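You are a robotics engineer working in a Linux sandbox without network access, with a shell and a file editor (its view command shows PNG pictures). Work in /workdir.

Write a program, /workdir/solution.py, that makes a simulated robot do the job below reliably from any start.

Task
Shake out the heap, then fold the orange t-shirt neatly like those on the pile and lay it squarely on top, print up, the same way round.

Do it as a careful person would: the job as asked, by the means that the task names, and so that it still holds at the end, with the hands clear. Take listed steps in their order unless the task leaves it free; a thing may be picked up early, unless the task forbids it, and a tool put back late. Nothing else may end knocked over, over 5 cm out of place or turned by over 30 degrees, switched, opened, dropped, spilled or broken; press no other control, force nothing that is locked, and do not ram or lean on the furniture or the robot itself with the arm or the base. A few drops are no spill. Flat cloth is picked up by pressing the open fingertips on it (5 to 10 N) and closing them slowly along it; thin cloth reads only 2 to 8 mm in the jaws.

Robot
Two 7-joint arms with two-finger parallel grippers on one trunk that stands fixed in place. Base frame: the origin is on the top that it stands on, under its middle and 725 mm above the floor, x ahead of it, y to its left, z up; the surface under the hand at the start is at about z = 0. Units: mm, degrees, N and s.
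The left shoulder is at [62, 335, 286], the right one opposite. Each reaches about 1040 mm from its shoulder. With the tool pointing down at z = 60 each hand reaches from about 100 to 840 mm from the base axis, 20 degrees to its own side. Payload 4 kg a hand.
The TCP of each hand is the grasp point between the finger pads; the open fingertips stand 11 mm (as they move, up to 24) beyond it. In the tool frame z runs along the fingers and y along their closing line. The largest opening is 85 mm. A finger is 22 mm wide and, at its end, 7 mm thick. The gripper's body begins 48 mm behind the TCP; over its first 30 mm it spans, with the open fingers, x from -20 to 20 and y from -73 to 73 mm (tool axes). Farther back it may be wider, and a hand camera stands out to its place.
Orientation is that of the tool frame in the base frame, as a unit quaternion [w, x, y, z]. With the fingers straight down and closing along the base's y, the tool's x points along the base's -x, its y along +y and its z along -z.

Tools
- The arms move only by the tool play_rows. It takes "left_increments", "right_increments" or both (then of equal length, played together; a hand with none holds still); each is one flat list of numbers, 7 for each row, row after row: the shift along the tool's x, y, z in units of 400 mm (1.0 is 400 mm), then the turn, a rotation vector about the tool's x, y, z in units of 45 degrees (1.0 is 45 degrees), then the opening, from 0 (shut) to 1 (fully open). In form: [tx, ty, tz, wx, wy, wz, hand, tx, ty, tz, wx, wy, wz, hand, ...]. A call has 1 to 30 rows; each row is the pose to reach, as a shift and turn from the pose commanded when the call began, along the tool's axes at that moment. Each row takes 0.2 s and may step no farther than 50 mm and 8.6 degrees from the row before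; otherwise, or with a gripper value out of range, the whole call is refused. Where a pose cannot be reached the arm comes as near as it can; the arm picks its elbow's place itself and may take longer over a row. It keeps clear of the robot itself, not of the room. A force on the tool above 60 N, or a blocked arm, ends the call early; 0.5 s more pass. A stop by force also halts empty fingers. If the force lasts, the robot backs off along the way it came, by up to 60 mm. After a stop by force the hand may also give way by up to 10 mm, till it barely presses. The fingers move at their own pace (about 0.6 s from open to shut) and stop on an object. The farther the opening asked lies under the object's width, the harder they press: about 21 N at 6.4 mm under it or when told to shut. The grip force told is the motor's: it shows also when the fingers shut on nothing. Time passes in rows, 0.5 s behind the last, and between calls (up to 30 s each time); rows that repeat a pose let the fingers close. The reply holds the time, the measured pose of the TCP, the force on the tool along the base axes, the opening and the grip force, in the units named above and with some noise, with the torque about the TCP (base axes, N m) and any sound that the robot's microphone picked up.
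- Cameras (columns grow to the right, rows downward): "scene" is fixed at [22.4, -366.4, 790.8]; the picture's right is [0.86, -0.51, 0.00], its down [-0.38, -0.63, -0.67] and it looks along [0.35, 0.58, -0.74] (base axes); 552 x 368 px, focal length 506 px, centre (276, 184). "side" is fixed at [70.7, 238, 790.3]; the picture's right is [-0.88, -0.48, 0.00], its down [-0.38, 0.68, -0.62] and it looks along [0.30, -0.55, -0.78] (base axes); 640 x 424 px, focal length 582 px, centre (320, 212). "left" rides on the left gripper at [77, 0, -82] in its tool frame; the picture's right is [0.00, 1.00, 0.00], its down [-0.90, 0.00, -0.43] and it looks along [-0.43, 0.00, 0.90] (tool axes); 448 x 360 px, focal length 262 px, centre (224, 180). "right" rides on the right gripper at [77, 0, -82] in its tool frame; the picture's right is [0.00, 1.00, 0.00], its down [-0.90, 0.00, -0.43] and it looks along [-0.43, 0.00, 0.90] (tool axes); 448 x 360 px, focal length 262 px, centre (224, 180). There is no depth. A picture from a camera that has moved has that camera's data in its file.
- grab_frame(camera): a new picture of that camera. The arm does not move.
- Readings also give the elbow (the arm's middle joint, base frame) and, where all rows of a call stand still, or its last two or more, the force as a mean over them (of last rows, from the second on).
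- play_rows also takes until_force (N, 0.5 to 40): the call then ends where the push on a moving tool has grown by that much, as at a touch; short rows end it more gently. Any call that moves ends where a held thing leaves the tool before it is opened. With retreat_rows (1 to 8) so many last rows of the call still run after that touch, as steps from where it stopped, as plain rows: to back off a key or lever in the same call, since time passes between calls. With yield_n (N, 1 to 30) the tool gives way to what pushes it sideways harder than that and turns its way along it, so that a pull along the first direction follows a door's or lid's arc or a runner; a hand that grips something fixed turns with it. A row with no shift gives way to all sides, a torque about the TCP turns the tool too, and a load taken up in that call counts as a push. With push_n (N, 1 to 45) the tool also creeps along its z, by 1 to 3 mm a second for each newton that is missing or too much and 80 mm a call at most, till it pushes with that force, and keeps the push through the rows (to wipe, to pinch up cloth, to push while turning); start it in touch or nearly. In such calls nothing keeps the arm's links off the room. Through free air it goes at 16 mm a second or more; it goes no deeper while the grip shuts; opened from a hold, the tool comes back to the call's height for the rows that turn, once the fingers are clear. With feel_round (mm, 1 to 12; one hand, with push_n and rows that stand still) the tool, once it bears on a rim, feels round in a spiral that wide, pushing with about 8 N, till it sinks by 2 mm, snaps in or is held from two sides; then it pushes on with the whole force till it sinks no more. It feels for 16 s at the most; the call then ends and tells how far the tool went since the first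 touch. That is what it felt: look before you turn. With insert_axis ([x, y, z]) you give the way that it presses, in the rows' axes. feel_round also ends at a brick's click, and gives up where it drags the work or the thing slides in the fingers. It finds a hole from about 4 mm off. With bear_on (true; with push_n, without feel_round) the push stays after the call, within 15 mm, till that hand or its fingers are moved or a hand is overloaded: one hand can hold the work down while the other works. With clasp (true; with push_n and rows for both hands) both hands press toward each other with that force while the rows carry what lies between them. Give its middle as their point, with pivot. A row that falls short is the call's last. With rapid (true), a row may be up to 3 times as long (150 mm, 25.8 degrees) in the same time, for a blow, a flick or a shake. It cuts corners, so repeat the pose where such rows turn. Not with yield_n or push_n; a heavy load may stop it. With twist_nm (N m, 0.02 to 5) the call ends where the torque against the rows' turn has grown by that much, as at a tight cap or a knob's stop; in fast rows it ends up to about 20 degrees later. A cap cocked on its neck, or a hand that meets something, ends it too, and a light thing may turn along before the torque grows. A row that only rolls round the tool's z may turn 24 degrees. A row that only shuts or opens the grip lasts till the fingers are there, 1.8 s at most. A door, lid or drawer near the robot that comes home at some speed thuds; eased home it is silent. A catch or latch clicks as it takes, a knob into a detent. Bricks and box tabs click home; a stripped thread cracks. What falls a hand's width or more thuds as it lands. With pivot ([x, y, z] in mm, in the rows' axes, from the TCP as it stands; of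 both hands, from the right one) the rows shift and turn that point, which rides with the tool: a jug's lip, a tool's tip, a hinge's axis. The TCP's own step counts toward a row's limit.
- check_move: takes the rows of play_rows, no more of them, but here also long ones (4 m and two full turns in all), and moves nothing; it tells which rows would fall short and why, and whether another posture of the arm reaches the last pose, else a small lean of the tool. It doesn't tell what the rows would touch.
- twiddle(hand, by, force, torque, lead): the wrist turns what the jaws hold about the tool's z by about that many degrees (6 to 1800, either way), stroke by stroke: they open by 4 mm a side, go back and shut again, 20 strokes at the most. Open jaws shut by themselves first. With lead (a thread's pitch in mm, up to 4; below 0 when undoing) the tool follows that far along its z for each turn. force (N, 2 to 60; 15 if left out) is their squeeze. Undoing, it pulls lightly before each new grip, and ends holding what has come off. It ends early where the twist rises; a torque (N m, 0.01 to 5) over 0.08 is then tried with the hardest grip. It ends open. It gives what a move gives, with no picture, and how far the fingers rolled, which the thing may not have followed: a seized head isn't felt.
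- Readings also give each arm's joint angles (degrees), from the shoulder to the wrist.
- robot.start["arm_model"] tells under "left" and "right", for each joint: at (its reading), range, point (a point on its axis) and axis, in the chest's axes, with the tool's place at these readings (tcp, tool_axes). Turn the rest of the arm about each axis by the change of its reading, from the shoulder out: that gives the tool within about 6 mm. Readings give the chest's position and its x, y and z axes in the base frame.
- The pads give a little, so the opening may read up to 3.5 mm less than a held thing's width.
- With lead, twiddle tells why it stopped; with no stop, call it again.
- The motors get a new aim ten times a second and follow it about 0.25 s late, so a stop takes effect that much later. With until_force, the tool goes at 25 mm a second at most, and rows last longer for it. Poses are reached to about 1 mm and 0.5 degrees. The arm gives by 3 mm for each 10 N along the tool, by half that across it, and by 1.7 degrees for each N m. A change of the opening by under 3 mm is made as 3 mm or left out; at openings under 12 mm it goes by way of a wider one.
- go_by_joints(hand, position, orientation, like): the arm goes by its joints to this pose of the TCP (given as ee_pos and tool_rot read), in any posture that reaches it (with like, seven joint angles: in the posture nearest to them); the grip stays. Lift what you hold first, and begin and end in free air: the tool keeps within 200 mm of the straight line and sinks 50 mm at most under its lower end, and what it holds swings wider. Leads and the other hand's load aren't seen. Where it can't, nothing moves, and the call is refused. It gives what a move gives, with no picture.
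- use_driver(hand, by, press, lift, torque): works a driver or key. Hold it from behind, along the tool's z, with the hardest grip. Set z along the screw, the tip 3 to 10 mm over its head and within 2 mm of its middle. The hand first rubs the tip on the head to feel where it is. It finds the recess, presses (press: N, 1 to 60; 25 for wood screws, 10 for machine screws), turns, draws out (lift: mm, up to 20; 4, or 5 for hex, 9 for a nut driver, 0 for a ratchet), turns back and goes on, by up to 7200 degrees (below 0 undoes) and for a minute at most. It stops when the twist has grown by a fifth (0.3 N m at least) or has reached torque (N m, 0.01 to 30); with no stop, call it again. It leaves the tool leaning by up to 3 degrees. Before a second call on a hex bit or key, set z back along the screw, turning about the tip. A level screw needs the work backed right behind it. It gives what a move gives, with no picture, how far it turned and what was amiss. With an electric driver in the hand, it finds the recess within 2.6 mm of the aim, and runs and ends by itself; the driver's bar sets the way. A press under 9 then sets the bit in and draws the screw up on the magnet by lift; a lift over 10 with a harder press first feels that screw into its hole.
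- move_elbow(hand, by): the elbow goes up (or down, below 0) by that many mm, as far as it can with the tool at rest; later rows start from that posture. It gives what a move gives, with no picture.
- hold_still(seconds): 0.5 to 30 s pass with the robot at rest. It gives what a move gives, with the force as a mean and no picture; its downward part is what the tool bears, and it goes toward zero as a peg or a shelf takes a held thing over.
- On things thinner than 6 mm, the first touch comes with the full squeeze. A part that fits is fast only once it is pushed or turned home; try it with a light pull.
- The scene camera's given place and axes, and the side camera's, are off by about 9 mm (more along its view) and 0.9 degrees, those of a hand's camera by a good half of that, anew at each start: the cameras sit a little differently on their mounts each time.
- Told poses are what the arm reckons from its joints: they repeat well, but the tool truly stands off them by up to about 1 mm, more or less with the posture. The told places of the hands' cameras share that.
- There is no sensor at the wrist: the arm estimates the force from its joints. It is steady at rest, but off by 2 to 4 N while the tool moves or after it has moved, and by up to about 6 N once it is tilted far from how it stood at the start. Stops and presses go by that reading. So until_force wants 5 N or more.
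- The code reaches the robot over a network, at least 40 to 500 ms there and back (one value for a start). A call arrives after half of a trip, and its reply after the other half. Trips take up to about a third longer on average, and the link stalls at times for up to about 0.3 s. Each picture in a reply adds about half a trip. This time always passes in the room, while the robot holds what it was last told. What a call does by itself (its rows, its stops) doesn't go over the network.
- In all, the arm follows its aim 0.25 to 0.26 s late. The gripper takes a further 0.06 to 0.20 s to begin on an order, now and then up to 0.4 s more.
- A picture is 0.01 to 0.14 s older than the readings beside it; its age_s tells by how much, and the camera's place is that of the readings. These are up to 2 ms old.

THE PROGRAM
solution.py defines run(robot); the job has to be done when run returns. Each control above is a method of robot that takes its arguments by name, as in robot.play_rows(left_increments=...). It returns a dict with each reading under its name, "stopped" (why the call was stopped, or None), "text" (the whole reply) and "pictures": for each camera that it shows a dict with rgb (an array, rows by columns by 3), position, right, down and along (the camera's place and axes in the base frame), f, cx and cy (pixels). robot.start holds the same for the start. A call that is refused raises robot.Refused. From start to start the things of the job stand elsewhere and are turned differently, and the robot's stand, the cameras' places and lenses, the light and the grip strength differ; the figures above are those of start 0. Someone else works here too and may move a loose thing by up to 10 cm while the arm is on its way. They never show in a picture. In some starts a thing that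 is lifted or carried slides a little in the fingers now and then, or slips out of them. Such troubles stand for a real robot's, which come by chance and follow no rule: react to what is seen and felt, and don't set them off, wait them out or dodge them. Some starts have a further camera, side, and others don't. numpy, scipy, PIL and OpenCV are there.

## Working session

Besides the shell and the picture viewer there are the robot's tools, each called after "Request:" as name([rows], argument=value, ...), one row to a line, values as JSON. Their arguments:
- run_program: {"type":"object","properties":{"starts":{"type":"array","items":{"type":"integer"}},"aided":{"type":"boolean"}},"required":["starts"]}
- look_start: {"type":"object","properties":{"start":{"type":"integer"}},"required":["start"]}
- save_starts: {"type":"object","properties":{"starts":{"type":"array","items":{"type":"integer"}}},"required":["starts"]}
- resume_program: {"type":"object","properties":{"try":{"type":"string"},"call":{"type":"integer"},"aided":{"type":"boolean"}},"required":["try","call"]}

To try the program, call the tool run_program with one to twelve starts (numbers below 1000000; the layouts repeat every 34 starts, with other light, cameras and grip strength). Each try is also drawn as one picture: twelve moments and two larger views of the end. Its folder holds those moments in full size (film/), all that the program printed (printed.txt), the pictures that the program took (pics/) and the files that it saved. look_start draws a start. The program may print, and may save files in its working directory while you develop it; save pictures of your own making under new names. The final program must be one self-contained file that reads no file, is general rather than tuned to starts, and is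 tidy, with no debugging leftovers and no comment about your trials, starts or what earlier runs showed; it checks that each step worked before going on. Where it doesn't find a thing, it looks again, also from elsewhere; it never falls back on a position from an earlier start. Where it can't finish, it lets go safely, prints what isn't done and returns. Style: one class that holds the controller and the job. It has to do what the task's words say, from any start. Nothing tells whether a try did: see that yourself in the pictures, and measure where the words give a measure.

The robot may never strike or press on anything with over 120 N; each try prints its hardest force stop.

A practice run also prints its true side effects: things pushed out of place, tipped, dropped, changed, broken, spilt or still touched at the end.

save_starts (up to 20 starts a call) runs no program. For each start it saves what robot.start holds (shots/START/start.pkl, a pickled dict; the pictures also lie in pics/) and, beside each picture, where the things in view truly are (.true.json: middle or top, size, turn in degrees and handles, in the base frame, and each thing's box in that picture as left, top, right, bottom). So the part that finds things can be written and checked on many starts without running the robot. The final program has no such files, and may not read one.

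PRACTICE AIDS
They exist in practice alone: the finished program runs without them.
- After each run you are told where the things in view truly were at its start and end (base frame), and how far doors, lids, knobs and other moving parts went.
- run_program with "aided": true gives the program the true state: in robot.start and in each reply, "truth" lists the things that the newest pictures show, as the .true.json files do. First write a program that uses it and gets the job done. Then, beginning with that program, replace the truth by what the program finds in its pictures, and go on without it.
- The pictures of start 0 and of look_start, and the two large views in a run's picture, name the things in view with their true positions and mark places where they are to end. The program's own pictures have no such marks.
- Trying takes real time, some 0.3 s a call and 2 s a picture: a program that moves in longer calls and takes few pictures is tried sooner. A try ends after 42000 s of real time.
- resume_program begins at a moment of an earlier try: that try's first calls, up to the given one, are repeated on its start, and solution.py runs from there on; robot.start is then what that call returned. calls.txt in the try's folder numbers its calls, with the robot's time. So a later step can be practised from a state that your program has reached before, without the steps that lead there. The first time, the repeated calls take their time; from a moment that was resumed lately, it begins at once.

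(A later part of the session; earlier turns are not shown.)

```bash
cd /workdir; sed -n 820,1217p dev/main.py
```

```text
        for side in (1, -1):
            x = side * (norm(tips[0] - tips[1]) / 2 - inset)
            pick = self.laid_out(heap, [(x, 0, 9, 0, 0, 44), (x, 0, 120, 0, 0.4)])
            paths.append(self.joined(pick, self.laid_out(frame, [
                (side * near, 70, 410, 0, 1), (side * far, 70, 410, 0, 1), (side * far, -20 - CUFF_DRAG, hang, 0, 1),
                (side * far, 0.4 * hang - CUFF_DRAG / 2, 0.58 * hang, 0, 1.5), (side * far, hang - 10, 10, 0, 2)])))
        return paths

    def relay_paths(self, hem, edges, inset, frame, flip):
        """The hem is lifted at two edges (x, y); the shirt is laid on the frame, its collar first."""
        length = PATTERN[-1, 1] * self.pile_size[1]
        top, turn = length + HEM_DRAG, 180 * flip
        rows = [(top - 25, length + 10, 1), (top - 5, length - 25, 1), ((top + 20) / 2, length / 2 - 10, 1.4), (inset, 7, 2)]
        if not flip:
            rows = [(top - 70 - DIP, length + 10, 1), (top - 55 - DIP, length - 25, 1), (top - 50, length - 20 - DIP, 1)] + rows
        paths = []
        for edge, side in zip(edges, (1, -1) if flip else (-1, 1)):
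            x = side * norm(edges[0] - edges[1]) / 2
            pick = self.laid_out(hem, [self.edge_grip(edge, inset, EDGE_TIP), (edge[0], edge[1] + 50, 130, 0, 0.4)])
            paths.append(self.joined(pick, self.laid_out(frame, [(x, y, z, turn, stage) for y, z, stage in rows])))
        return paths

    def fold_path(self, start, end, inset, tip, landing, steps):
        """An edge of the cloth is carried in an arc from one place to another."""
        line = ((start + end) / 2, bearing(end - start))
        reach, u = norm(end - start) / 2 - inset, np.linspace(0, 1, steps + 1)[1:]
        along = reach * (u - 0.5 - np.cos(np.pi * u) / 2) + OVERSHOOT * u
        height = 6 + (landing - 6) * u + FOLD_LIFT * reach * over(np.sin(np.pi * u)) ** 0.8
        grip = self.edge_grip(local(line, start), inset, tip)
        return self.laid_out(line, [grip] + [(0, y, z, 0, 2 * t) for y, z, t in zip(along, height, u)])

    def carry_paths(self, end, corners, length, inset):
        """The folded shirt is lifted at these places of its fold, turned over and laid on the pile, its collar first."""
        hang, top, level = length - corners[:, 1].mean() - inset / 2, length + CARRY_DRAG, self.pile_height
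        goal = (world(self.pile, (0, -length / 2)), end[1] + wrap(self.pile[1] + 180 - end[1]))
        pivot = self.shoulder[self.carrier(self.pile[0])][:2]
        a, b = world(end, (0, 0.8 * hang)) - pivot, world(goal, (0, -top)) - pivot
        frames = [(pivot + (norm(a) + t * (norm(b) - norm(a))) * unit(bearing(a) + t * wrap(bearing(b) - bearing(a))),
                   end[1] + t * (goal[1] - end[1])) for t in (0, 0.25, 0.5, 0.75)]
        paths = []
        for corner in corners:
            x, last = corner[0] + np.sign(corner[0]) * CARRY_TAUT, corner[1] + inset / 2
            pick = self.laid_out(end, [self.edge_grip(corner, inset, CARRY_TIP), (x, 0.3 * hang, 0.5 * hang, 0, 0.25)])
            swing = [self.laid_out(frame, [(x, 0, hang + level + 30, 0, 0.6 + 0.1 * k)]) for k, frame in enumerate(frames)]
            lay = self.laid_out(goal, [(x, -y, z + level, 0, stage) for y, z, stage in (
                (top, hang + 15, 1), (top - 10, hang - 8, 1), (top - 0.45 * (top - last), 0.6 * hang, 1.4),
                (last + 0.17 * hang, 0.28 * hang, 1.85), (last, CARRY_LANDING, 2))])
            paths.append(np.concatenate([pick, *swing, lay]))
        return paths

    # ---- where to fold

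    def pattern(self):
        """Points round the flat shirt and within it, in its own frame."""
        rim = np.concatenate([np.linspace(a, b, 8, endpoint=False) for a, b in zip(PATTERN, PATTERN[1:])])
        half = np.r_[rim, list(product((0.18, 0.53), (0.3, 0.6, 0.9, 1.2, 1.5)))] * self.pile_size
        return np.r_[half, half * [-1, 1]]

    def side_line(self, frame, side):
        """The frame whose x axis is a side fold, heading for the shirt's middle."""
        ends = np.array([(side * HEM_WIDTH / 2, 0), (side * SHOULDER_WIDTH / 2, 1.8)]) * self.pile_size
        return world(frame, ends[0]), frame[1] + bearing(ends[1] - ends[0]) + 90 * (side - 1)

    def relay_cost(self, hem, frame, flip=False, edges=None):
        edges = np.array([(-0.74, 0), (0.74, 0)]) * self.pile_size if edges is None else edges
        return dear(self.share(self.relay_paths(hem, edges, INSET, frame, flip), HANGING, True)[1])

    def plan_carry(self, end, corners, length, inset, rough=False):
        """Carries by both corners, or with one hand by the middle: the cost, want of margin, ways and hand -> grip."""
        best = (np.inf,)
        for grips, extra in ((corners, 1000 * ONE_HAND), (np.array([(0, corners[:, 1].mean())]), 20)):
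            if extra < best[0]:
                _, want, plan, hands = self.share(self.carry_paths(end, grips, length, inset), CARRYING, rough)
                best = min(best, (dear(want) + extra, want, plan, dict(zip(hands, grips))), key=lambda item: item[0])
        return best

    def folding_costs(self, frame):
        """Step by step, what it costs the arms to lay a shirt on this frame, to fold it and to stack it."""
        (hem, _), (sleeve, level), (_, length) = PATTERN[[1, 4, -1]] * self.pile_size
        width, crease = HEM_WIDTH * self.pile_size[0], length - self.pile_size[1]
        grips = np.array([(-1, 0), (1, 0)]) * (width / 2 - 10)
        yield self.plan_carry((world(frame, (0, crease)), frame[1]), grips, self.pile_size[1], CARRY_INSET, True)[0]
        folds = [[((side * x, y), (side * (width - x), y)) for x, y in ((hem, 25), (sleeve, level))] for side in (-1, 1)]
        for moves in folds + [zip(grips, grips + [0, 2 * crease])]:
            yield dear(self.share([self.fold_path(*world(frame, move), INSET, 5, 15, 2) for move in moves], FOLDING, True)[1])
        yield self.relay_cost(frame, frame)

    def laying_outline(self):
        """The room that the shirt takes while it is laid flat, and the fingers beside it while it is folded."""
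        outline = self.pattern()
        collar, hem = outline[:, 1] > 1.6 * self.pile_size[1], (outline[:, 1] == 0) & (np.abs(outline[:, 0]) < 0.55 * self.pile_size[0])
        sides = outline[(np.abs(outline[:, 0]) > 0.8 * self.pile_size[0]) & (outline[:, 1] < 45)]
        return np.r_[outline, outline[collar] + [0, HEM_DRAG / 2], outline[hem] - [0, 24], sides + np.sign(sides) * [22, 0]]

    def choose_place(self, headings, outline, costs):
        """The frame on which this outline has room and the arms' costs (a generator for a frame) are least."""
        middle = outline.mean(0)

        def crowding(centres, heading):
            points = centres[:, None] + world((0, heading), outline - middle)
            room = np.minimum(lookup(self.space, points).min(1), -local(self.wall, points)[..., 1].max(1) - 20)
            return dear(over(12 - room) * 0.7) + 0.12 * over(45 - room) + 0.01 * norm(centres - [400, -40])

        def frame_at(centre, heading):
            return centre - world((0, heading), middle), heading

        def attempt(centre, heading):
            limit = tried[min(3, len(tried) - 1)][0] if len(tried) > 3 else np.inf
            total = crowding(centre[None], heading)[0]
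            steps = costs(frame_at(centre, heading))
            while total < limit:
                cost = next(steps, None)
                if cost is None:
                    tried.append((total, centre, heading))
                    tried.sort(key=lambda item: item[0])
                    return
                total += cost

        centres = np.array(list(product(range(130, 660, 15), range(-450, 400, 15))), float)
        seeds, tried = [], []
        for heading in headings:
            prior = crowding(centres, heading)
            for _ in range(3):
                k = prior.argmin()
                seeds.append((prior[k], centres[k], heading))
                prior[norm(centres - centres[k]) < 70] = np.inf
        seeds.sort(key=lambda seed: seed[0])
        for k in range(len(seeds) + 160):
            if k < len(seeds):
                attempt(*seeds[k][1:])
            else:
                _, centre, heading = tried[self.random.integers(4) if k % 2 else 0]
                attempt(centre + self.random.normal(0, 16, 2), heading + self.random.normal(0, 7))
            if tried[0][0] < 3 + 0.06 * k:
                break
        return frame_at(*tried[0][1:])

    # ---- handling the cloth

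    def edge_is_there(self, hand, edge, inward, slack):
        chart = flatten(self.picture(hand), 6)
        inner, outer = (edge + inward * depth + np.array(list(product((-3, 0, 3), repeat=2))) for depth in (18, -slack))
        bare = (lookup(chart, inner) == MAT) | (lookup(chart, inner) == WOOD) & ~lookup(self.mat, inner)
        covered = np.isin(lookup(chart, outer), (CLOTH, WOOD)) & lookup(self.mat, outer)
        return bare.mean() < 0.5 and covered.mean() < 0.5

    def nip(self, edges, slide):
        """Presses the fingertips on the cloth and shuts them; if the hand slides, its inner finger stays in place."""
        shut, rows = np.array([0, 0, 0, 0, 0.2, 0.4, 0.6, 0.8, 1, 1, 1]), {}
        for hand, (_, inward) in edges.items():
            rows[hand] = np.tile(self.pose(hand), (len(shut), 1))
            rows[hand][:, :2] += shut[:, None] * inward * (self.opening[hand] / 2 if slide else 4)
            rows[hand][:, 6] *= (1 - shut) * (self.opening[hand] * (1 - shut) > 12)
        return self.play(rows, push_n=PRESS)

    @staticmethod
    def deepen(way, inward, flip):
        """Changes a way, so that both fingertips come down on the cloth and its edge still lands in the same place."""
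        closing = attitude(way[2:])[:, :2, 1]
        closing *= np.sign(closing[0] @ inward) * (-1 if flip else 1)
        way[3:, :2] += 18 * np.linspace(0, 1.2, len(closing)).clip(0, 1)[1:, None] * closing[1:]
        way[:3, :2] += 18 * inward
        way[:3, 4:6] -= (way[2, 4:6] @ inward) * inward
        way[:3, 6] = 36

    def pinch(self, plan, want, edges, check, slack=28, slide=True, flip=True):
        """Pinches the cloth at these edges (hand -> point, way in); tells whether all hands hold it, else they let go."""
        if want > CLEARANCE + 5:
            raise RuntimeError("the cloth lies out of the arms' reach")
        for hand, (edge, inward) in edges.items():
            if slide and lookup(self.clutter, edge - 12 * inward) < 14:
                self.deepen(plan[hand], inward, flip)
        self.travel(plan)
        arrived = self.move({hand: plan[hand][1:2] for hand in edges})
        if arrived and (not check or all(self.edge_is_there(hand, *edges[hand], slack) for hand in edges)):
            if self.move({hand: [drawn_back(plan[hand][2], by) for by in (22, 8, 0)] for hand in edges}) and self.nip(edges, slide):
                missed = {hand: edge for hand, edge in edges.items() if self.now[hand + "_grip_width"] < 1.35}
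                if (not missed or self.nip_deeper(plan, missed, flip)) and self.holds(edges):
                    return True
        self.let_go(edges)
        return False

    def nip_deeper(self, plan, edges, flip):
        """Pinches once more, farther in."""
        ways = {}
        for hand, (_, inward) in edges.items():
            self.deepen(plan[hand], inward, flip)
            ways[hand] = [drawn_back(self.pose(hand), 25)] + [drawn_back(plan[hand][2], by) for by in (25, 25, 8, 0)]
        return self.move(ways) and self.nip(edges, False)

    def let_go(self, hands):
        """Opens the fingers and draws the hands back and up."""
        ways = {}
        for hand in hands:
            here = np.r_[self.pose(hand)[:6], max(self.opening[hand], AJAR)]
            ways[hand] = [here, drawn_back(here, 40), drawn_back(here, 40) + RAISED]
        self.move(ways)

    def lay(self, ways, first=3, turn_back=False):
        """Carries the cloth along these ways and lets it go; tells whether nothing slipped or stopped the hands.

        After a slip they go on, unless they are to turn back; after any other stop they go back the way they came.
        """
        done = self.move({hand: way[first:-2] for hand, way in ways.items()}, 34)
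        if not done:
            reached = 2 + sum(norm(way[2:-2, :3] - self.pose(hand)[:3]) for hand, way in ways.items()).argmin()
            onward = "left the tool" in self.now["stopped"] and not turn_back
            rest = {hand: way[min(reached + 1, len(way) - 3):-2] if onward else np.array(way[max(reached - 1, 2):1:-1])
                    for hand, way in ways.items()}
            for way in rest.values():
                way[:, 6] = 0
                way[-1, 2] += 6
            self.move(rest, 34)
        done = done and self.holds(ways)
        self.let_go(ways)
        return done

    def shake(self, heading):
        swing = np.r_[45 * unit(heading), 20, 0, 0, 0, 0]
        beats = np.array([0, 1, 1, -1, -1, 1, 1, -1, -1, 0])[:, None]
        self.play({hand: self.pose(hand) + beats * swing for hand in HANDS}, rapid=True)

    # ---- the job

    def shake_out(self, place, attempt, frame=None):
        """Lifts the cloth by its sleeves (if it has no frame, by two far tips), shakes it and lays it out."""
        rim = cv2.convexHull(self.cloth.astype(np.float32))[:, 0].astype(float)
        if frame is not None:
            ends = rim[(local(frame, rim) @ [[-1, 1], [0.1, 0.1]]).argmax(0)]
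        elif len(self.cloth) * CELL ** 2 < 1.3 * self.pile_size.prod() or attempt % 3 == 2:
            ends = rim[list(np.unravel_index(norm(rim[:, None] - rim).argmax(), (len(rim),) * 2))]
        else:
            tips = cv2.approxPolyDP(rim.astype(np.float32), 22, True)[:, 0].astype(float)
            ends = np.roll(tips, 1 - norm(tips - np.roll(tips, 1, 0)).argmax(), 0)[:2]
        ends = ends[np.argsort(local(self.wall, ends)[:, 0])]
        line = unit(bearing(ends[0] - ends[1]))
        tips = []
        for end, outward in zip(ends, (line, -line)):
            tip = self.cloth[((self.cloth - end) @ outward > -30) & (norm(self.cloth - end) < 55)].mean(0)
            tips.append(tip + outward * ((end - tip) @ outward))
        tips, inset, hang = np.array(tips), CUFF_INSET + 5 * (attempt % 3), 285 if frame is None else 335

        def costs(frame):
            yield dear(self.share(self.shake_paths(tips, inset, hang, frame), HANGING, True)[1])
            yield min(self.relay_cost(frame, place), self.relay_cost(frame, frame) + 15)

        outline = self.pattern()[self.pattern()[:, 1] < 1.3 * self.pile_size[1]]
        outline[outline[:, 1] == 0, 1] -= CUFF_DRAG / 2
        frame = self.choose_place(range(105, 256, 15), outline, costs)
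        _, want, plan, hands = self.share(self.shake_paths(tips, inset, hang, frame), HANGING)
        if not self.pinch(plan, want, dict(zip(hands, zip(tips, (-line, line)))), attempt < 3, slack=60, slide=False):
            self.see_shirt(self.cloth, 10)
            return False
        self.move({hand: way[3:5] for hand, way in plan.items()})
        self.move({hand: way[5:6] for hand, way in plan.items()}, step=12, until_force=7)
        held = self.holds(HANDS)
        for hand, way in plan.items():
            way[6:, :2] += self.pose(hand)[:2] - way[5, :2]
        self.shake(frame[1])
        self.lay(plan, 6)
        for hand in HANDS:
            if not self.squint[hand].any():
                self.calibrate(hand, world(frame, outline).mean(0))
        self.see_shirt(world(frame, outline))
        return held

    def relay(self, hem, half, place, attempt):
        """Lifts the shirt by its hem and lays it flat on its front; tells whether it could be brought to this place."""
        x, y = local(hem, self.cloth).T
        edges = np.array([(at, y[np.abs(x - at) < 11].min()) for at in (22 - half, half - 22)])
        inset, flip, frame = INSET + 2 + 4 * (attempt % 3), self.print_up, place

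        def costs(stop):
            yield self.relay_cost(hem, stop, flip, edges)
            yield self.relay_cost(stop, place)

        if min(self.relay_cost(hem, place, flip, edges) for _ in range(3)) > dear(18):
            frame = self.choose_place(range(0, 360, 15), self.laying_outline(), costs)
        _, want, plan, hands = self.share(self.relay_paths(hem, edges, inset, frame, flip), HANGING)
        if not self.pinch(plan, want, {hand: (world(hem, edge), unit(hem[1])) for hand, edge in zip(hands, edges)}, attempt < 5, flip=flip):
            self.see_shirt(self.cloth)
            return False
        self.lay(plan)
        self.see_shirt(world(frame, self.pattern()))
        return frame is place

    def spread(self):
        """Shakes the shirt out and lays it flat on its front; gives its frame and length."""
        place = self.choose_place(self.pile[1] + np.arange(90, 271, 15), self.laying_outline(), self.folding_costs)
        self.see_shirt(self.cloth, 10)
        shaken = laid = False
        for attempt in range(9):
            hem = self.find_hem() if shaken else None
            if hem is None:
                shaken, laid = self.shake_out(place, attempt) or shaken, False
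                continue
            frame, length = self.align(hem[0])
            if laid and not self.print_up and self.collar_shows(frame):
                if self.lies_flat(frame, length, 3 * attempt):
                    return frame, length
                self.shake_out(place, attempt, frame)
                laid = False
            else:
                laid = self.relay(*hem, place, attempt)
        raise RuntimeError("the shirt doesn't come to lie flat")

    def overhang(self, line, bands):
        """In each band along a fold line, the farthest edge (x, y) of the cloth that is still behind it."""
        x, y = local(line, self.cloth).T
        edges = []
        for low, high in np.sort(bands):
            band = (x > low) & (x < high)
            if band.any() and y[band].min() < -30:
                edges.append((x[band & (y < y[band].min() + 8)].mean(), y[band].min()))
        return edges

    def turn_over(self, choices, inset, tip, landing, attempt):
        """Carries edges of the cloth over by the first choice of moves (start, end) that is within reach."""
        best = (np.inf,)
        for moves in choices:
            paths = [self.fold_path(start, end, inset + 3 * attempt, tip, landing, 6) for start, end in moves]
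            best = min(best, (*self.share(paths, FOLDING)[1:], moves, paths), key=lambda item: item[0])
            if best[0] < 10:
                break
        want, plan, hands, moves, paths = best
        edges = {hand: (move[0], unit(path[0, 3])) for hand, move, path in zip(hands, moves, paths)}
        if self.pinch(plan, want, edges, attempt < 2, slack=40):
            self.lay({hand: plan[hand] for hand in hands})
        self.see_shirt(self.cloth, 0.6 * landing)

    def fold_side(self, frame, length, side):
        """Folds one side in, held at the hem and the sleeve; tells whether nothing is left beyond the fold."""
        line, hem = self.side_line(frame, side), min(self.ends(frame, [0.72 * side * self.pile_size[0]])[0, 0], 25)
        bands = [side * np.array([(hem + low, hem + low + 22), (0.55 * length, high * length)])
                 for low, high in ((10, 0.9), (10, 0.72), (36, 0.66))]
        for attempt in range(4):
            if not self.overhang(line, bands[0]):
                break
            choices = [[world(line, [(x, y), (x, -y)]) for x, y in self.overhang(line, band)] for band in bands]
            self.turn_over(filter(None, choices), INSET, EDGE_TIP, 10, attempt)
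        return not self.overhang(line, bands[0])

    def fold_up(self, frame):
        """Folds the lower end of the shirt up, so that the pile's length is left; tells whether it stays so."""
        rest = self.pile_size[1] + LONGER
        for attempt in range(5):
            y = local(frame, self.cloth)[:, 1]
            if np.ptp(y) < rest + 50 or attempt == 4:
                return np.ptp(y) < rest + 50
            corners = self.corners(frame)
            ends = np.c_[corners[:, 0] - corners[:, 0].mean(), 2 * (y.max() - rest - 12) - corners[:, 1]]
            self.turn_over([list(zip(world(frame, corners), world(frame, ends)))], HALF_INSET, HALF_TIP, 20, attempt)

    def stack(self, frame):
        """Lays the folded shirt on the pile; tells whether it got there, or came undone."""
        for attempt in range(4):
            x, y = local(frame, self.cloth).T
            length = np.ptp(np.percentile(y, (1, 99.8)))
            if not self.is_oblong() or abs(length - self.pile_size[1]) > 40:
                return False
            self.study_pile(self.pile[0])
            end = (world(frame, (np.percentile(x, (3, 97)).mean(), np.percentile(y, 1))), frame[1])
            _, want, plan, grips = self.plan_carry(end, self.corners(end, 8 + CARRY_IN), length, CARRY_INSET + 2 * attempt)
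            edges = {hand: (world(end, grip), unit(end[1])) for hand, grip in grips.items()}
            if self.pinch(plan, want, edges, attempt < 2, slack=50) and self.lay({hand: plan[hand] for hand in grips}, turn_back=True):
                return True
            self.see_shirt(self.cloth, 12)
        return False

    def inspect(self):
        """Checks that the shirt lies print up within the pile's edges."""
        picture, = self.look_at({self.carrier(self.pile[0]): np.r_[self.pile[0], self.pile_top]}, 380)
        seen = self.printed_patch(picture, self.pile_top + 20, self.pile[0])
        if seen is None or np.percentile(self.off_pile(seen[0]), 99.8) > 25:
            raise RuntimeError("the shirt doesn't lie squarely on the pile")

    def work(self):
        self.survey()
        for _ in range(3):
            frame, length = self.spread()
            if all(self.fold_side(frame, length, side) for side in (-1, 1)) and self.is_oblong():
                frame, _ = self.align(frame, folded=True)
                if self.fold_up(frame) and self.stack(frame):
                    return self.inspect()
        raise RuntimeError("its folds don't stay")

    def run(self):
        try:
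            self.work()
        except (RuntimeError, self.robot.Refused) as trouble:
            print("Not done: the shirt isn't neatly on the pile, because", trouble)
            shut = [hand for hand in HANDS if self.opening[hand] < AJAR]
            if shut:
                self.let_go(shut)


def run(robot):
    ShirtFolder(robot).run()
```

```bash
cd /workdir; cat dev/wrap.py; cat dev/variants.py; cat dev/allmock.sh; cat dev/mock2.py | head -220; ls runs
```

```text
# ======== DEV
import os, time, traceback, sys, pickle
STATE = 'opening wall space mat sill things clutter pile pile_size pile_top pile_height pile_print cloth print_up squint'.split()
VARIANTS = {}; RESUME = None
exec(open('/workdir/dev/variants.py').read())
def run(robot):
    mock = hasattr(type(robot), 'mock')
    st = robot.mock if mock else int(os.getcwd().split('start')[1].split('_')[0])
    out = sys.stdout if mock else open('log.txt', 'w'); t0 = time.time()
    globals().update(VARIANTS.get(st, {})); globals().update(VARIANTS.get('all', {}))
    resumed = not mock and robot.start['time'] > 1
    if resumed: robot.start.setdefault('arm_model', pickle.load(open(f'/workdir/shots/{st}/start.pkl', 'rb'))['arm_model'])
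    job = ShirtFolder(robot); truth = {}; calls = []
    class Spy:
        Refused = robot.Refused
        def __getattr__(self, name):
            def call(**k):
                r = getattr(robot, name)(**k); calls.append((name, k, {a: b for a, b in r.items() if a not in ('pictures', 'arm_model')})); return r
            return call
    if not mock: job.robot = Spy()
    def say(*a): print(f"[{time.time()-t0:4.0f} {job.now['time']:5.1f}]", *a, file=out, flush=True)
    say(st, VARIANTS.get(st))
    def R(x):
        if isinstance(x, dict): return {k: R(v) for k, v in x.items()}
        if isinstance(x, (tuple, list)): return [R(v) for v in x]
        if isinstance(x, np.ndarray): return np.round(x).astype(int).tolist() if x.size < 12 else '..'
        return round(float(x)) if isinstance(x, (float, np.floating)) else x
    def spy(name, show):
        f = getattr(job, name)
        def g(*a, **k):
            r = f(*a, **k); s = show(r, *a, **k)
            if s is not None: say(name, s)
            return r
        setattr(job, name, g)
    grab = robot.grab_frame; shots = []; squints = []
    def picture(hand):
        r = grab(camera=hand); shots.append(hand)
        for t in r.get('truth') or []:
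            if t['name'] == 'orange t-shirt' or t['name'].startswith('folded') and t['centre'][2] > 28: truth[t['name'][0]] = t
        p = r['pictures'][hand]; squints.append(job.squint[hand].tolist())
        return dict(p, cx=p['cx'] + job.squint[hand][0], cy=p['cy'] + job.squint[hand][1])
    job.picture = picture
    W = lambda: [job.now[h + '_grip_width'] for h in HANDS]
    def T():
        t = truth.get('o'); return '' if t is None else f"T own{R([c[:2] for c in t['own_corners']])} neck{R(t['neck'])} open{t['lies_open']} top{t['top_z']}"
    def note(r, rows, **k):
        l = [x[:150] for x in job.now['text'].split('\n') if 'stopped' in x or 'reach' in x or 'leant' in x or 'sound' in x.lower() or 'thud' in x]
        return l or None
    spy('play', note)
    spy('swing', lambda r, h, q: (h, r, R(np.abs(job.joints(h) - q).max())))
    spy('route', lambda r, e, d: None if len(r) < 3 and job.route_margin(r) > 16 else ([''.join(h[0] for h in l) for l in r], R(job.route_margin(r))))
    spy('study_pile', lambda r, n: (R(job.pile), R(job.pile_size), R(job.pile_top), 'T', 'f' in truth and (truth['f']['centre'], truth['f']['yaw'] + 90)))
    spy('survey', lambda r: ('wall', R(job.wall[0] @ unit(job.wall[1])), R(job.wall[1])))
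    spy('choose_place', lambda r, hd, o, c: (R(world(r, o.mean(0))), R(r[1]), 'room', R(lookup(job.space, world(r, o)).min()), R(list(c(r))), 'n', 0))
    def tilt(p, e): return f'l{p[4:6] @ e:.0f}p{abs(p[4:6] @ left_of(e)):.0f}'
    def shut():
        c = [c for c in calls[-2:] if 'push_n' in c[1]]
        return [(c[0][2][h + '_grip_width'], round(c[0][2][h + '_ee_pos'][2])) for h in HANDS] if c else None
    spy('pinch', lambda r, plan, want, edges, *a, **k: (r, 'want', R(want), shut(), {h[0]: (R(e[0]), tilt(plan[h][2], e[1]), R(norm(plan[h][-3, 4:6]))) for h, e in edges.items()}, len(calls)))
    spy('feel_pile', lambda r: (R(r), job.now['text'].count('stopped')))
    spy('nip_deeper', lambda r, plan, edges, flip: (list(edges), r, W()))
    spy('corners', lambda r, *a: R(r))
    spy('calibrate', lambda r, h, m: (h, np.round(job.squint[h], 1).tolist()))
    spy('collar_shows', lambda r, *a: None if r else 'no')
    spy('edge_is_there', lambda r, *a: None if r else a[0] + ' NO')
    spy('shake', lambda r, h: (W(), 'span', R(norm(job.pose('left')[:3] - job.pose('right')[:3]))))
    spy('lay', lambda r, *a, **k: None if r else 'LOST')
    def seen(r, *a):
        np.save(f'cloth{len(shots)}.npy', job.cloth.astype('f4')) if not mock else None
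        if not mock: pickle.dump({k: v for k, v in vars(job).items() if k in STATE}, open(f'state{len(calls)}.pkl', 'wb'))
        return f"#{len(shots)} c{len(calls)} area {len(job.cloth) * CELL ** 2 / 1000:.0f} print {job.print_up} " + T()
    spy('see_shirt', seen)
    spy('find_hem', lambda r: str(R(r)))
    spy('align', lambda r, f, **k: [[R(r[0][0]), round(float(r[0][1]), 1)], R(r[1])])
    spy('is_oblong', lambda r: None if r else 'NO')
    spy('deepen', lambda r, *a: '')
    spy('lies_flat', lambda r, *a: r)
    spy('fold_side', lambda r, *a: r)
    def charted(r, p):
        if not mock or os.environ.get('CHART'): cv2.imwrite(f'space{st}.png', np.clip(128 + job.space * 2, 0, 255).astype('u1')[::-1, ::-1])
    spy('chart_table', charted)
    def film(tag):
        for cam in ('scene', 'side'):
            try: cv2.imwrite(f'shot_{tag}_{cam}.png', grab(camera=cam)['pictures'][cam]['rgb'][..., ::-1])
            except Exception: pass
    job.film = film
    extra(job, say, spy, truth, R, T)
    if resumed:
        vars(job).update(pickle.load(open('/workdir/runs/' + RESUME['state'], 'rb'))); job.work = lambda: RESUME['go'](job)
    try:
        job.run()
    except Exception:
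        say(traceback.format_exc()[-900:]); print('crash')
    if not mock: pickle.dump(squints, open('squints.pkl', 'wb')); pickle.dump(calls, open('calls.pkl', 'wb'))
    say('end', T(), truth.get('o', {}).get('corners'))
def extra(job, say, spy, truth, R, T):
    if hasattr(type(job.robot), 'mock'):
        from why import why
        p = job.pinch
        def pinch(plan, want, *a, **k):
            if want > 6: say('why', why(job, plan))
            return p(plan, want, *a, **k)
        job.pinch = pinch
if os.environ.get('V'): VARIANTS['all'] = eval('dict(' + os.environ['V'] + ')')
#!/bin/bash
# runs the mock on the given layouts (default all), two at a time
mkdir -p /tmp/m; L=${@:-$(seq 0 33)}
echo $L | tr ' ' '\n' | OMP_NUM_THREADS=1 OPENBLAS_NUM_THREADS=1 xargs -P2 -I{} sh -c 'python3 /workdir/dev/mock2.py {} > /tmp/m/{}.log 2>&1'
for s in $L; do echo -n "$s: "; grep -E "choose_place|pinch|why|Not done|Error|route|False, " /tmp/m/$s.log | sed -E "s/^\[[^]]*\] //; s/pinch \(True, 'want', ([0-9]+).*/w\1/; s/choose_place \((.*), 'n', .*/(\1)/; s/'//g; s/, /,/g; s/route \((.*)\)/R\1/" | tr '\n' ' '; tail -1 /tmp/m/$s.log | cut -c1-12; done
# kinematic mock with drawn pictures and a toy shirt
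import sys,os,pickle,json,glob,importlib.util; sys.path.insert(0,'/workdir/dev')
from mock import *
from main import GRID,CELL,world,local,PATTERN,unit as U,bearing,norm
def load(path):
    sp=importlib.util.spec_from_file_location('sol',path); m=importlib.util.module_from_spec(sp); sp.loader.exec_module(m); return m
PILES={21:((-20,-600),0),23:((-60,-500),0)}
if os.path.exists('/workdir/dev/piles.json'): PILES.update({int(k):v for k,v in json.load(open('/workdir/dev/piles.json')).items()})
def DUSTER(s):
    d=[x for x in s.start['truth'] if 'duster' in x['name']]
    if not d: return None
    c=np.array(d[0]['corners'])[:,:2]; r=np.array([[542.6,-365.8],[619.2,-267.1],[512.1,-119.],[449.1,-143.2]])
    F=lambda q:(q.mean(0),bearing(np.linalg.svd(q-q.mean(0))[2][0]*np.sign(np.linalg.svd(q-q.mean(0))[2][0][1])))
    return world(F(c),local(F(r),np.array([(560,-340),(622,-290),(627,-252),(572,-175),(517,-135),(485,-137),(487,-260),(537,-340)],float)))
class Mock2(Mock):
    mock=0
    def __init__(s,st):
        super().__init__(st); s.a,s.n,s.tt,s.wd,s.re=table(st); T=s.start['truth']
        p=[x for x in T if x['name'].startswith('folded') and x['centre'][2]>28]
        s.pile=(np.array(p[0]['centre'][:2]),p[0]['yaw']+90) if p else (np.array(PILES[st%34][0],float),PILES[st%34][1])
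        h=[x for x in T if x['name'].startswith('orange')][0]; c=np.array(h['centre'][:2]); ax=bearing(np.array(h['own_corners'][2][:2])-c)
        s.shirt=[world((c,ax),[(0,132),(30,110),(85,30),(80,-50),(25,-95),(5,-120),(-20,-90),(-85,-40),(-80,40),(-25,105)])]; s.duster=DUSTER(s); s.book=None; s.stage=0; s.held={}; s.z=8
    def tips(s): 
        out={}
        for h in HANDS: p,R,_,_=s.arm[h].fk(s.q[h]); out[h]=p+24*R[:,2]
        return out
    def play_rows(s,**k):
        if k.get('until_force')==6:
            n=[a for a in k if 'increments' in a][0]; k[n]=k[n][:7*14]; r=super().play_rows(**k); r['stopped']='touch'; return r
        before=s.tips(); w0=dict(s.w); r=super().play_rows(**k); now=s.tips()
        if len(s.held)==2 and now['left'][2]>300: s.high=(now['left']+now['right'])[:2]/2
        for h in HANDS:
            if w0[h]>1 and s.w[h]<1: s.held[h]=now[h][:2]
        if s.held and all(s.w[h]>1 for h in s.held):
            rel={h:before[h][:2] for h in s.held}; s.stage+=1; box=lambda x0,x1,y0,y1:[(x0,y0),(x1,y0),(x1,y1),(x0,y1)]
            if s.stage<=2:
                hd=bearing(rel['left']-rel['right'])+90; mid=(rel['left']+rel['right'])/2
                if (U(hd)@(s.high-mid)>0)!=(s.stage==2): hd+=180
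                if s.stage==1: s.f=(mid-U(hd)*345,hd); s.shirt=[world(s.f,box(-160,160,80,350)),world(s.f,[(-230,345),(230,345),(160,290),(-160,290)])]; s.book=world(s.f,box(-55,55,300,345))
                else: s.f=(mid-U(hd)*26,hd); H=np.r_[PATTERN[:-1]*[189,229],[(30,420),(0,418)]]; s.shirt=[world(s.f,np.r_[H,H[::-1]*[-1,1]])]; s.book=None
            elif s.stage<=4:
                P=local(s.f,s.shirt[0]); side=np.sign(local(s.f,next(iter(s.held.values())))[0]); P[:,0]=side*np.minimum(side*P[:,0],95); s.shirt=[world(s.f,P)]
            elif s.stage==5: P=local(s.f,s.shirt[0]); P[:,1]=np.maximum(P[:,1],200) if local(s.f,next(iter(s.held.values())))[1]<200 else np.minimum(P[:,1],200); s.shirt=[world(s.f,P)]; s.z=18
            else: s.shirt=[]
            s.held={}
        return r
    def grab_frame(s,camera):
        p,R,_,_=s.arm[camera].fk(s.q[camera]); pic=dict(position=p+R@[77,0,-82],right=R@[0,1,0],down=R@[-.903,0,-.43],along=R@[-.43,0,.903],f=262,cx=224,cy=180)
        im=np.full((360,448,3),(215,212,210),np.uint8)
        u,v=np.meshgrid((np.arange(448)-223.5)/262,(np.arange(360)-179.5)/262); ray=pic['along']+u[...,None]*pic['right']+v[...,None]*pic['down']; ok=ray[...,2]<-.02; ray=ray[...,:2]/np.minimum(ray[...,2:],-.02); XY={}
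        def poly(P,z,col):
            if z not in XY: XY[z]=(pic['position'][:2]+ray*(z-pic['position'][2])).astype('f4')
            o=P.min(0)-4; m=np.zeros(((P.max(0)-o+4)/2).astype(int)[::-1],'u1'); cv2.fillPoly(m,[np.round((P-o)*4).astype(np.int32)],1,shift=3)
            im[(cv2.remap(m,((XY[z]-o)/2).astype('f4'),None,cv2.INTER_NEAREST)>0)&ok]=col
        TB=lambda d0,d1,v0,v1:np.array([s.n*(s.wd-d)+s.tt*(s.re+v) for d,v in ((d0,v0),(d0,v1),(d1,v1),(d1,v0))]); box=lambda x0,x1,y0,y1:[(x0,y0),(x1,y0),(x1,y1),(x0,y1)]
        poly(TB(0,800,0,1600),0,(190,155,105)); poly(TB(200,790,10,1590),0,(95,125,100)); s.duster is None or poly(s.duster,10,(190,190,200))
        for c,r in (((60,330),55),((60,-330),55),((-15,0),60)): poly(np.array(c)+r*U(np.arange(0,360,30)),0,(220,220,220))
        poly(world(s.pile,box(-110,110,-130,140)),6,(190,155,105))
        for P in s.shirt: poly(P,s.z,(215,120,55))
        if s.book is not None: poly(s.book,s.z,(240,240,240))
        poly(world(s.pile,box(-89,89,-108,108)),48,(215,120,55)); poly(world(s.pile,box(-55,55,-58,8)),48,(240,240,240))
        F=np.array([(0,300),(85,240),(105,215),(135,215),(135,270),(90,330),(90,360),(0,360)]); cv2.fillPoly(im,[F],(50,50,50)); cv2.fillPoly(im,[F*[-1,1]+[448,0]],(50,50,50))
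        pic['rgb']=im; pic['cx']+=(4 if camera=='left' else -2); pic['cy']+=(-3 if camera=='left' else 5); r=s.reply(); r['pictures']={camera:pic}; return r
if __name__=='__main__':
    os.makedirs('/tmp/m',exist_ok=True); os.chdir('/tmp/m')
    for st in map(int,sys.argv[1:]): load('/workdir/solution.py').run(Mock2(st))
002_start1
004_start4
005_start13
005_start4
005_start6
006_start1
006_start13
006_start15
006_start17
006_start22
006_start3
006_start4
006_start6
007_start106
007_start108
007_start119
007_start17
007_start38
007_start4
007_start40
007_start51
007_start6
007_start72
007_start74
007_start85
008_start0
008_start10
008_start14
008_start19
008_start21
008_start23
008_start3
008_start32
008_start5
008_start7
008_start8
008_start9
009_start0
009_start10
009_start14
009_start19
009_start21
009_start3
009_start32
009_start4
009_start5
009_start6
009_start8
009_start9
010_start9
011_start9
012_start10
012_start12
012_start17
012_start26
012_start27
012_start30
012_start31
012_start33
012_start4
012_start6
012_start8
012_start9
013_start10
013_start12
013_start13
013_start17
013_start26
013_start27
013_start30
013_start31
013_start33
013_start4
013_start6
013_start8
014_start31
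015_start11
015_start12
015_start16
015_start18
015_start2
015_start20
015_start24
015_start25
015_start28
015_start29
015_start33
015_start8
```

```bash
cd /workdir; cat dev/main.py dev/wrap.py > solution.py; cat dev/mock.py | head -70; cat dev/wall.py | head -40; grep -h "survey" runs/015_*/log.txt runs/013_*/log.txt | head -30; ls runs/015_start2 runs/015_start2/pics | head -70
```

```text
import sys,pickle,json,glob,copy; sys.path.insert(0,'/workdir/dev'); sys.path.insert(0,'/workdir')
from lib2 import *
class Mock:
    mock=0
    class Refused(Exception): pass
    def __init__(s,st):
        s.mock=st; s.start=pickle.load(open(f'/workdir/shots/{st%34}/start.pkl','rb')); th={}
        for f in glob.glob(f'/workdir/shots/{st%34}/pics/*.true.json'):
            for t in json.load(open(f))['things']: th[(t['name'],tuple(t['centre']))]=t
        s.start['truth']=list(th.values()); s.arm={h:Arm(s.start,h) for h in HANDS}; s.q={h:np.array(s.start[h+'_joint angles']) for h in HANDS}; s.w={h:85. for h in HANDS}; s.t=0
    def reply(s):
        r=dict(s.start); r['time']=round(s.t,1); r['text']=''; r['truth']=None
        for h in HANDS:
            p,R,P,_=s.arm[h].fk(s.q[h]); x=Rot.from_matrix(R).as_quat()
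            r[h+'_ee_pos']=np.round(p,1).tolist(); r[h+'_tool_rot']=[x[3],*x[:3]]; r[h+'_joint angles']=s.q[h].tolist(); r[h+'_grip_width']=round(max(4,s.w[h]),1); r[h+'_elbow']=P[3].tolist()
        return r
    def play_rows(s,**k):
        f=3 if k.get('rapid') else 1
        for h in HANDS:
            if h+'_increments' not in k: continue
            A=np.array(k[h+'_increments']).reshape(-1,7); assert len(A)<=30
            p0,R0,_,_=s.arm[h].fk(s.q[h]); prev=np.zeros(7)
            for a in A:
                assert np.linalg.norm(a[:3]-prev[:3])*400<=50*f,'step'
                assert np.degrees((Rot.from_rotvec(np.radians(prev[3:6]*45)).inv()*Rot.from_rotvec(np.radians(a[3:6]*45))).magnitude())<=8.6*f,'turn'
                assert 0<=a[6]<=1
                s.q[h]=s.arm[h].track(s.q[h],p0+R0@a[:3]*400,R0@Rot.from_rotvec(np.radians(a[3:6]*45)).as_matrix()); prev=a
            s.w[h]=85*A[-1,6]
        s.t+=.2*len(A)+.7; return s.reply()
    def go_by_joints(s,hand,position,orientation,like):
        s.q[hand]=s.arm[hand].track(like,np.array(position),qrot(orientation).as_matrix()); s.t+=3; return s.reply()
    def move_elbow(s,hand,by):
        p,R,_,_=s.arm[hand].fk(s.q[hand]); q=s.q[hand].copy()
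        if abs(q[2])<90:
            for _ in range(30):
                q[2]*=.8; q=s.arm[hand].track(q,p,R,w=np.array([1,1,.02,1,1,1,1]))
            s.q[hand]=q
        s.t+=3; return s.reply()
    def grab_frame(s,camera): return s.reply()
    def hold_still(s,seconds): s.t+=seconds; return s.reply()
if __name__=='__main__':
    import solution
    for st in map(int,sys.argv[1:]):
        print('=== start',st); solution.run(Mock(st))
import sys,glob,re,time,cv2,numpy as np
sys.path.insert(0,'dev'); from mos import load
from lib2 import table
from core2 import unit,bearing,norm,left_of,wrap
UNSEEN,OTHER,MAT,WOOD,CLOTH,WHITE=range(6)
CELL=2.5
GRID=np.stack(np.meshgrid(np.arange(-350,950,CELL),np.arange(-950,650,CELL),indexing='ij'),-1)
def classify(picture):
    rgb=cv2.GaussianBlur(picture['rgb'].astype(np.float32)/255,(0,0),0.9)
    light,red,yellow=cv2.split(cv2.cvtColor(rgb,cv2.COLOR_RGB2Lab))
    warmth=np.hypot(red,yellow)/(light+16)
    kind=np.full(light.shape,OTHER,np.uint8)
    cloth=(red>np.interp(light,[20,40,60,70,78,85],[10.5,14.5,17.5,15.5,11.5,7]))&(yellow>red)
    mat=(red<-3)&(light>12)&(light<80)&(red<-0.3*yellow)
    wood=(warmth>0.15)&(yellow>8)&~cloth&~mat
    if wood.any(): wood&=warmth>0.65*np.percentile(warmth[wood],70)
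    kind[wood]=WOOD; kind[mat]=MAT; kind[cloth]=CLOTH
    return kind
def pixel(picture,points):
    d=points-picture['position']; depth=np.maximum(d@picture['along'],1e-3)
    return d@picture['right']/depth*picture['f']+picture['cx']-.5,d@picture['down']/depth*picture['f']+picture['cy']-.5
def flatten(picture,z):
    u,v=pixel(picture,np.dstack([GRID,np.full(GRID.shape[:2],z)]))
    return cv2.remap(classify(picture),u.astype(np.float32),v.astype(np.float32),cv2.INTER_NEAREST)
def find_wall(maps):
    points,facing=[],[]
    for kind in maps:
        wood,other=(cv2.blur((kind==k).astype(np.float32),(13,13)) for k in (WOOD,OTHER))
        edge=(wood>0.4)&(other>0.4)
        points.append(GRID[edge]); facing.append(np.stack(np.gradient(other-wood),-1)[edge])
    points,facing=np.concatenate(points),bearing(np.concatenate(facing))
    best=(0,)
    for angle in range(-90,91):
        on=points[np.abs(wrap(facing-angle))<20]; d=on@unit(angle)
        votes=np.convolve(np.bincount((d[d>150]//5).astype(int),minlength=3),[1,2,1],'same')
        if votes.max()>best[0]: best=(votes.max(),angle,on[np.abs(d-votes.argmax()*5-2.5)<12])
    votes,angle,on=best
    slope=np.polyfit(on@unit(angle+90),on@unit(angle),1)[0]; n=unit(angle-np.degrees(slope))
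    return n,np.median(on@n),votes
if __name__=='__main__':
[  98  17.8] survey ('wall', 547, 45)
[  84  13.4] survey ('wall', 551, 45)
[  64  15.3] survey ('wall', 547, 45)
[  81  14.2] survey ('wall', 542, 45)
[ 102  23.0] survey ('wall', 492, 45)
[  73  15.2] survey ('wall', 536, 45)
[  57  12.7] survey ('wall', 489, 45)
[  68  16.1] survey ('wall', 495, 45)
[  72  16.2] survey ('wall', 548, 45)
[ 104  19.0] survey ('wall', 541, 45)
[ 110  20.6] survey ('wall', 546, 45)
[  73  12.6] survey ('wall', 442, 45)
[  65  17.8] survey ('wall', 548, 45)
[  52  13.6] survey ('wall', 551, 45)
[  64  17.3] survey ('wall', 739, -1)
[  76  20.2] survey ('wall', 543, 45)
[  59  15.0] survey ('wall', 549, 45)
[  53  14.3] survey ('wall', 549, 45)
[  50  13.1] survey ('wall', 541, 45)
[  48  13.3] survey ('wall', 545, 45)
[  63  19.1] survey ('wall', 546, 45)
[  71  19.4] survey ('wall', 549, 45)
[ 122  32.4] survey ('wall', 547, 45)
[  46  11.6] survey ('wall', 442, 45)
runs/015_start2:
calls.pkl
calls.txt
cloth14.npy
cloth18.npy
cloth22.npy
cloth26.npy
cloth30.npy
cloth36.npy
cloth6.npy
film
film.png
log.txt
pics
printed.txt
solution.py
space2.png
squints.pkl
state28.pkl
state38.pkl
state54.pkl
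state6.pkl
state65.pkl
state76.pkl
state93.pkl

runs/015_start2/pics:
000_left.json
000_left.png
000_right.json
000_right.png
000_scene.json
000_scene.png
000_side.json
000_side.png
004_left.json
004_left.png
005_right.json
005_right.png
009_right.json
009_right.png
012_right.json
012_right.png
015_left.json
015_left.png
016_right.json
016_right.png
021_left.json
021_left.png
022_right.json
022_right.png
038_left.json
038_left.png
041_left.json
041_left.png
045_right.json
045_right.png
048_right.json
048_right.png
055_left.json
055_left.png
056_right.json
056_right.png
061_right.json
061_right.png
062_left.json
062_left.png
072_left.json
072_left.png
073_right.json
```

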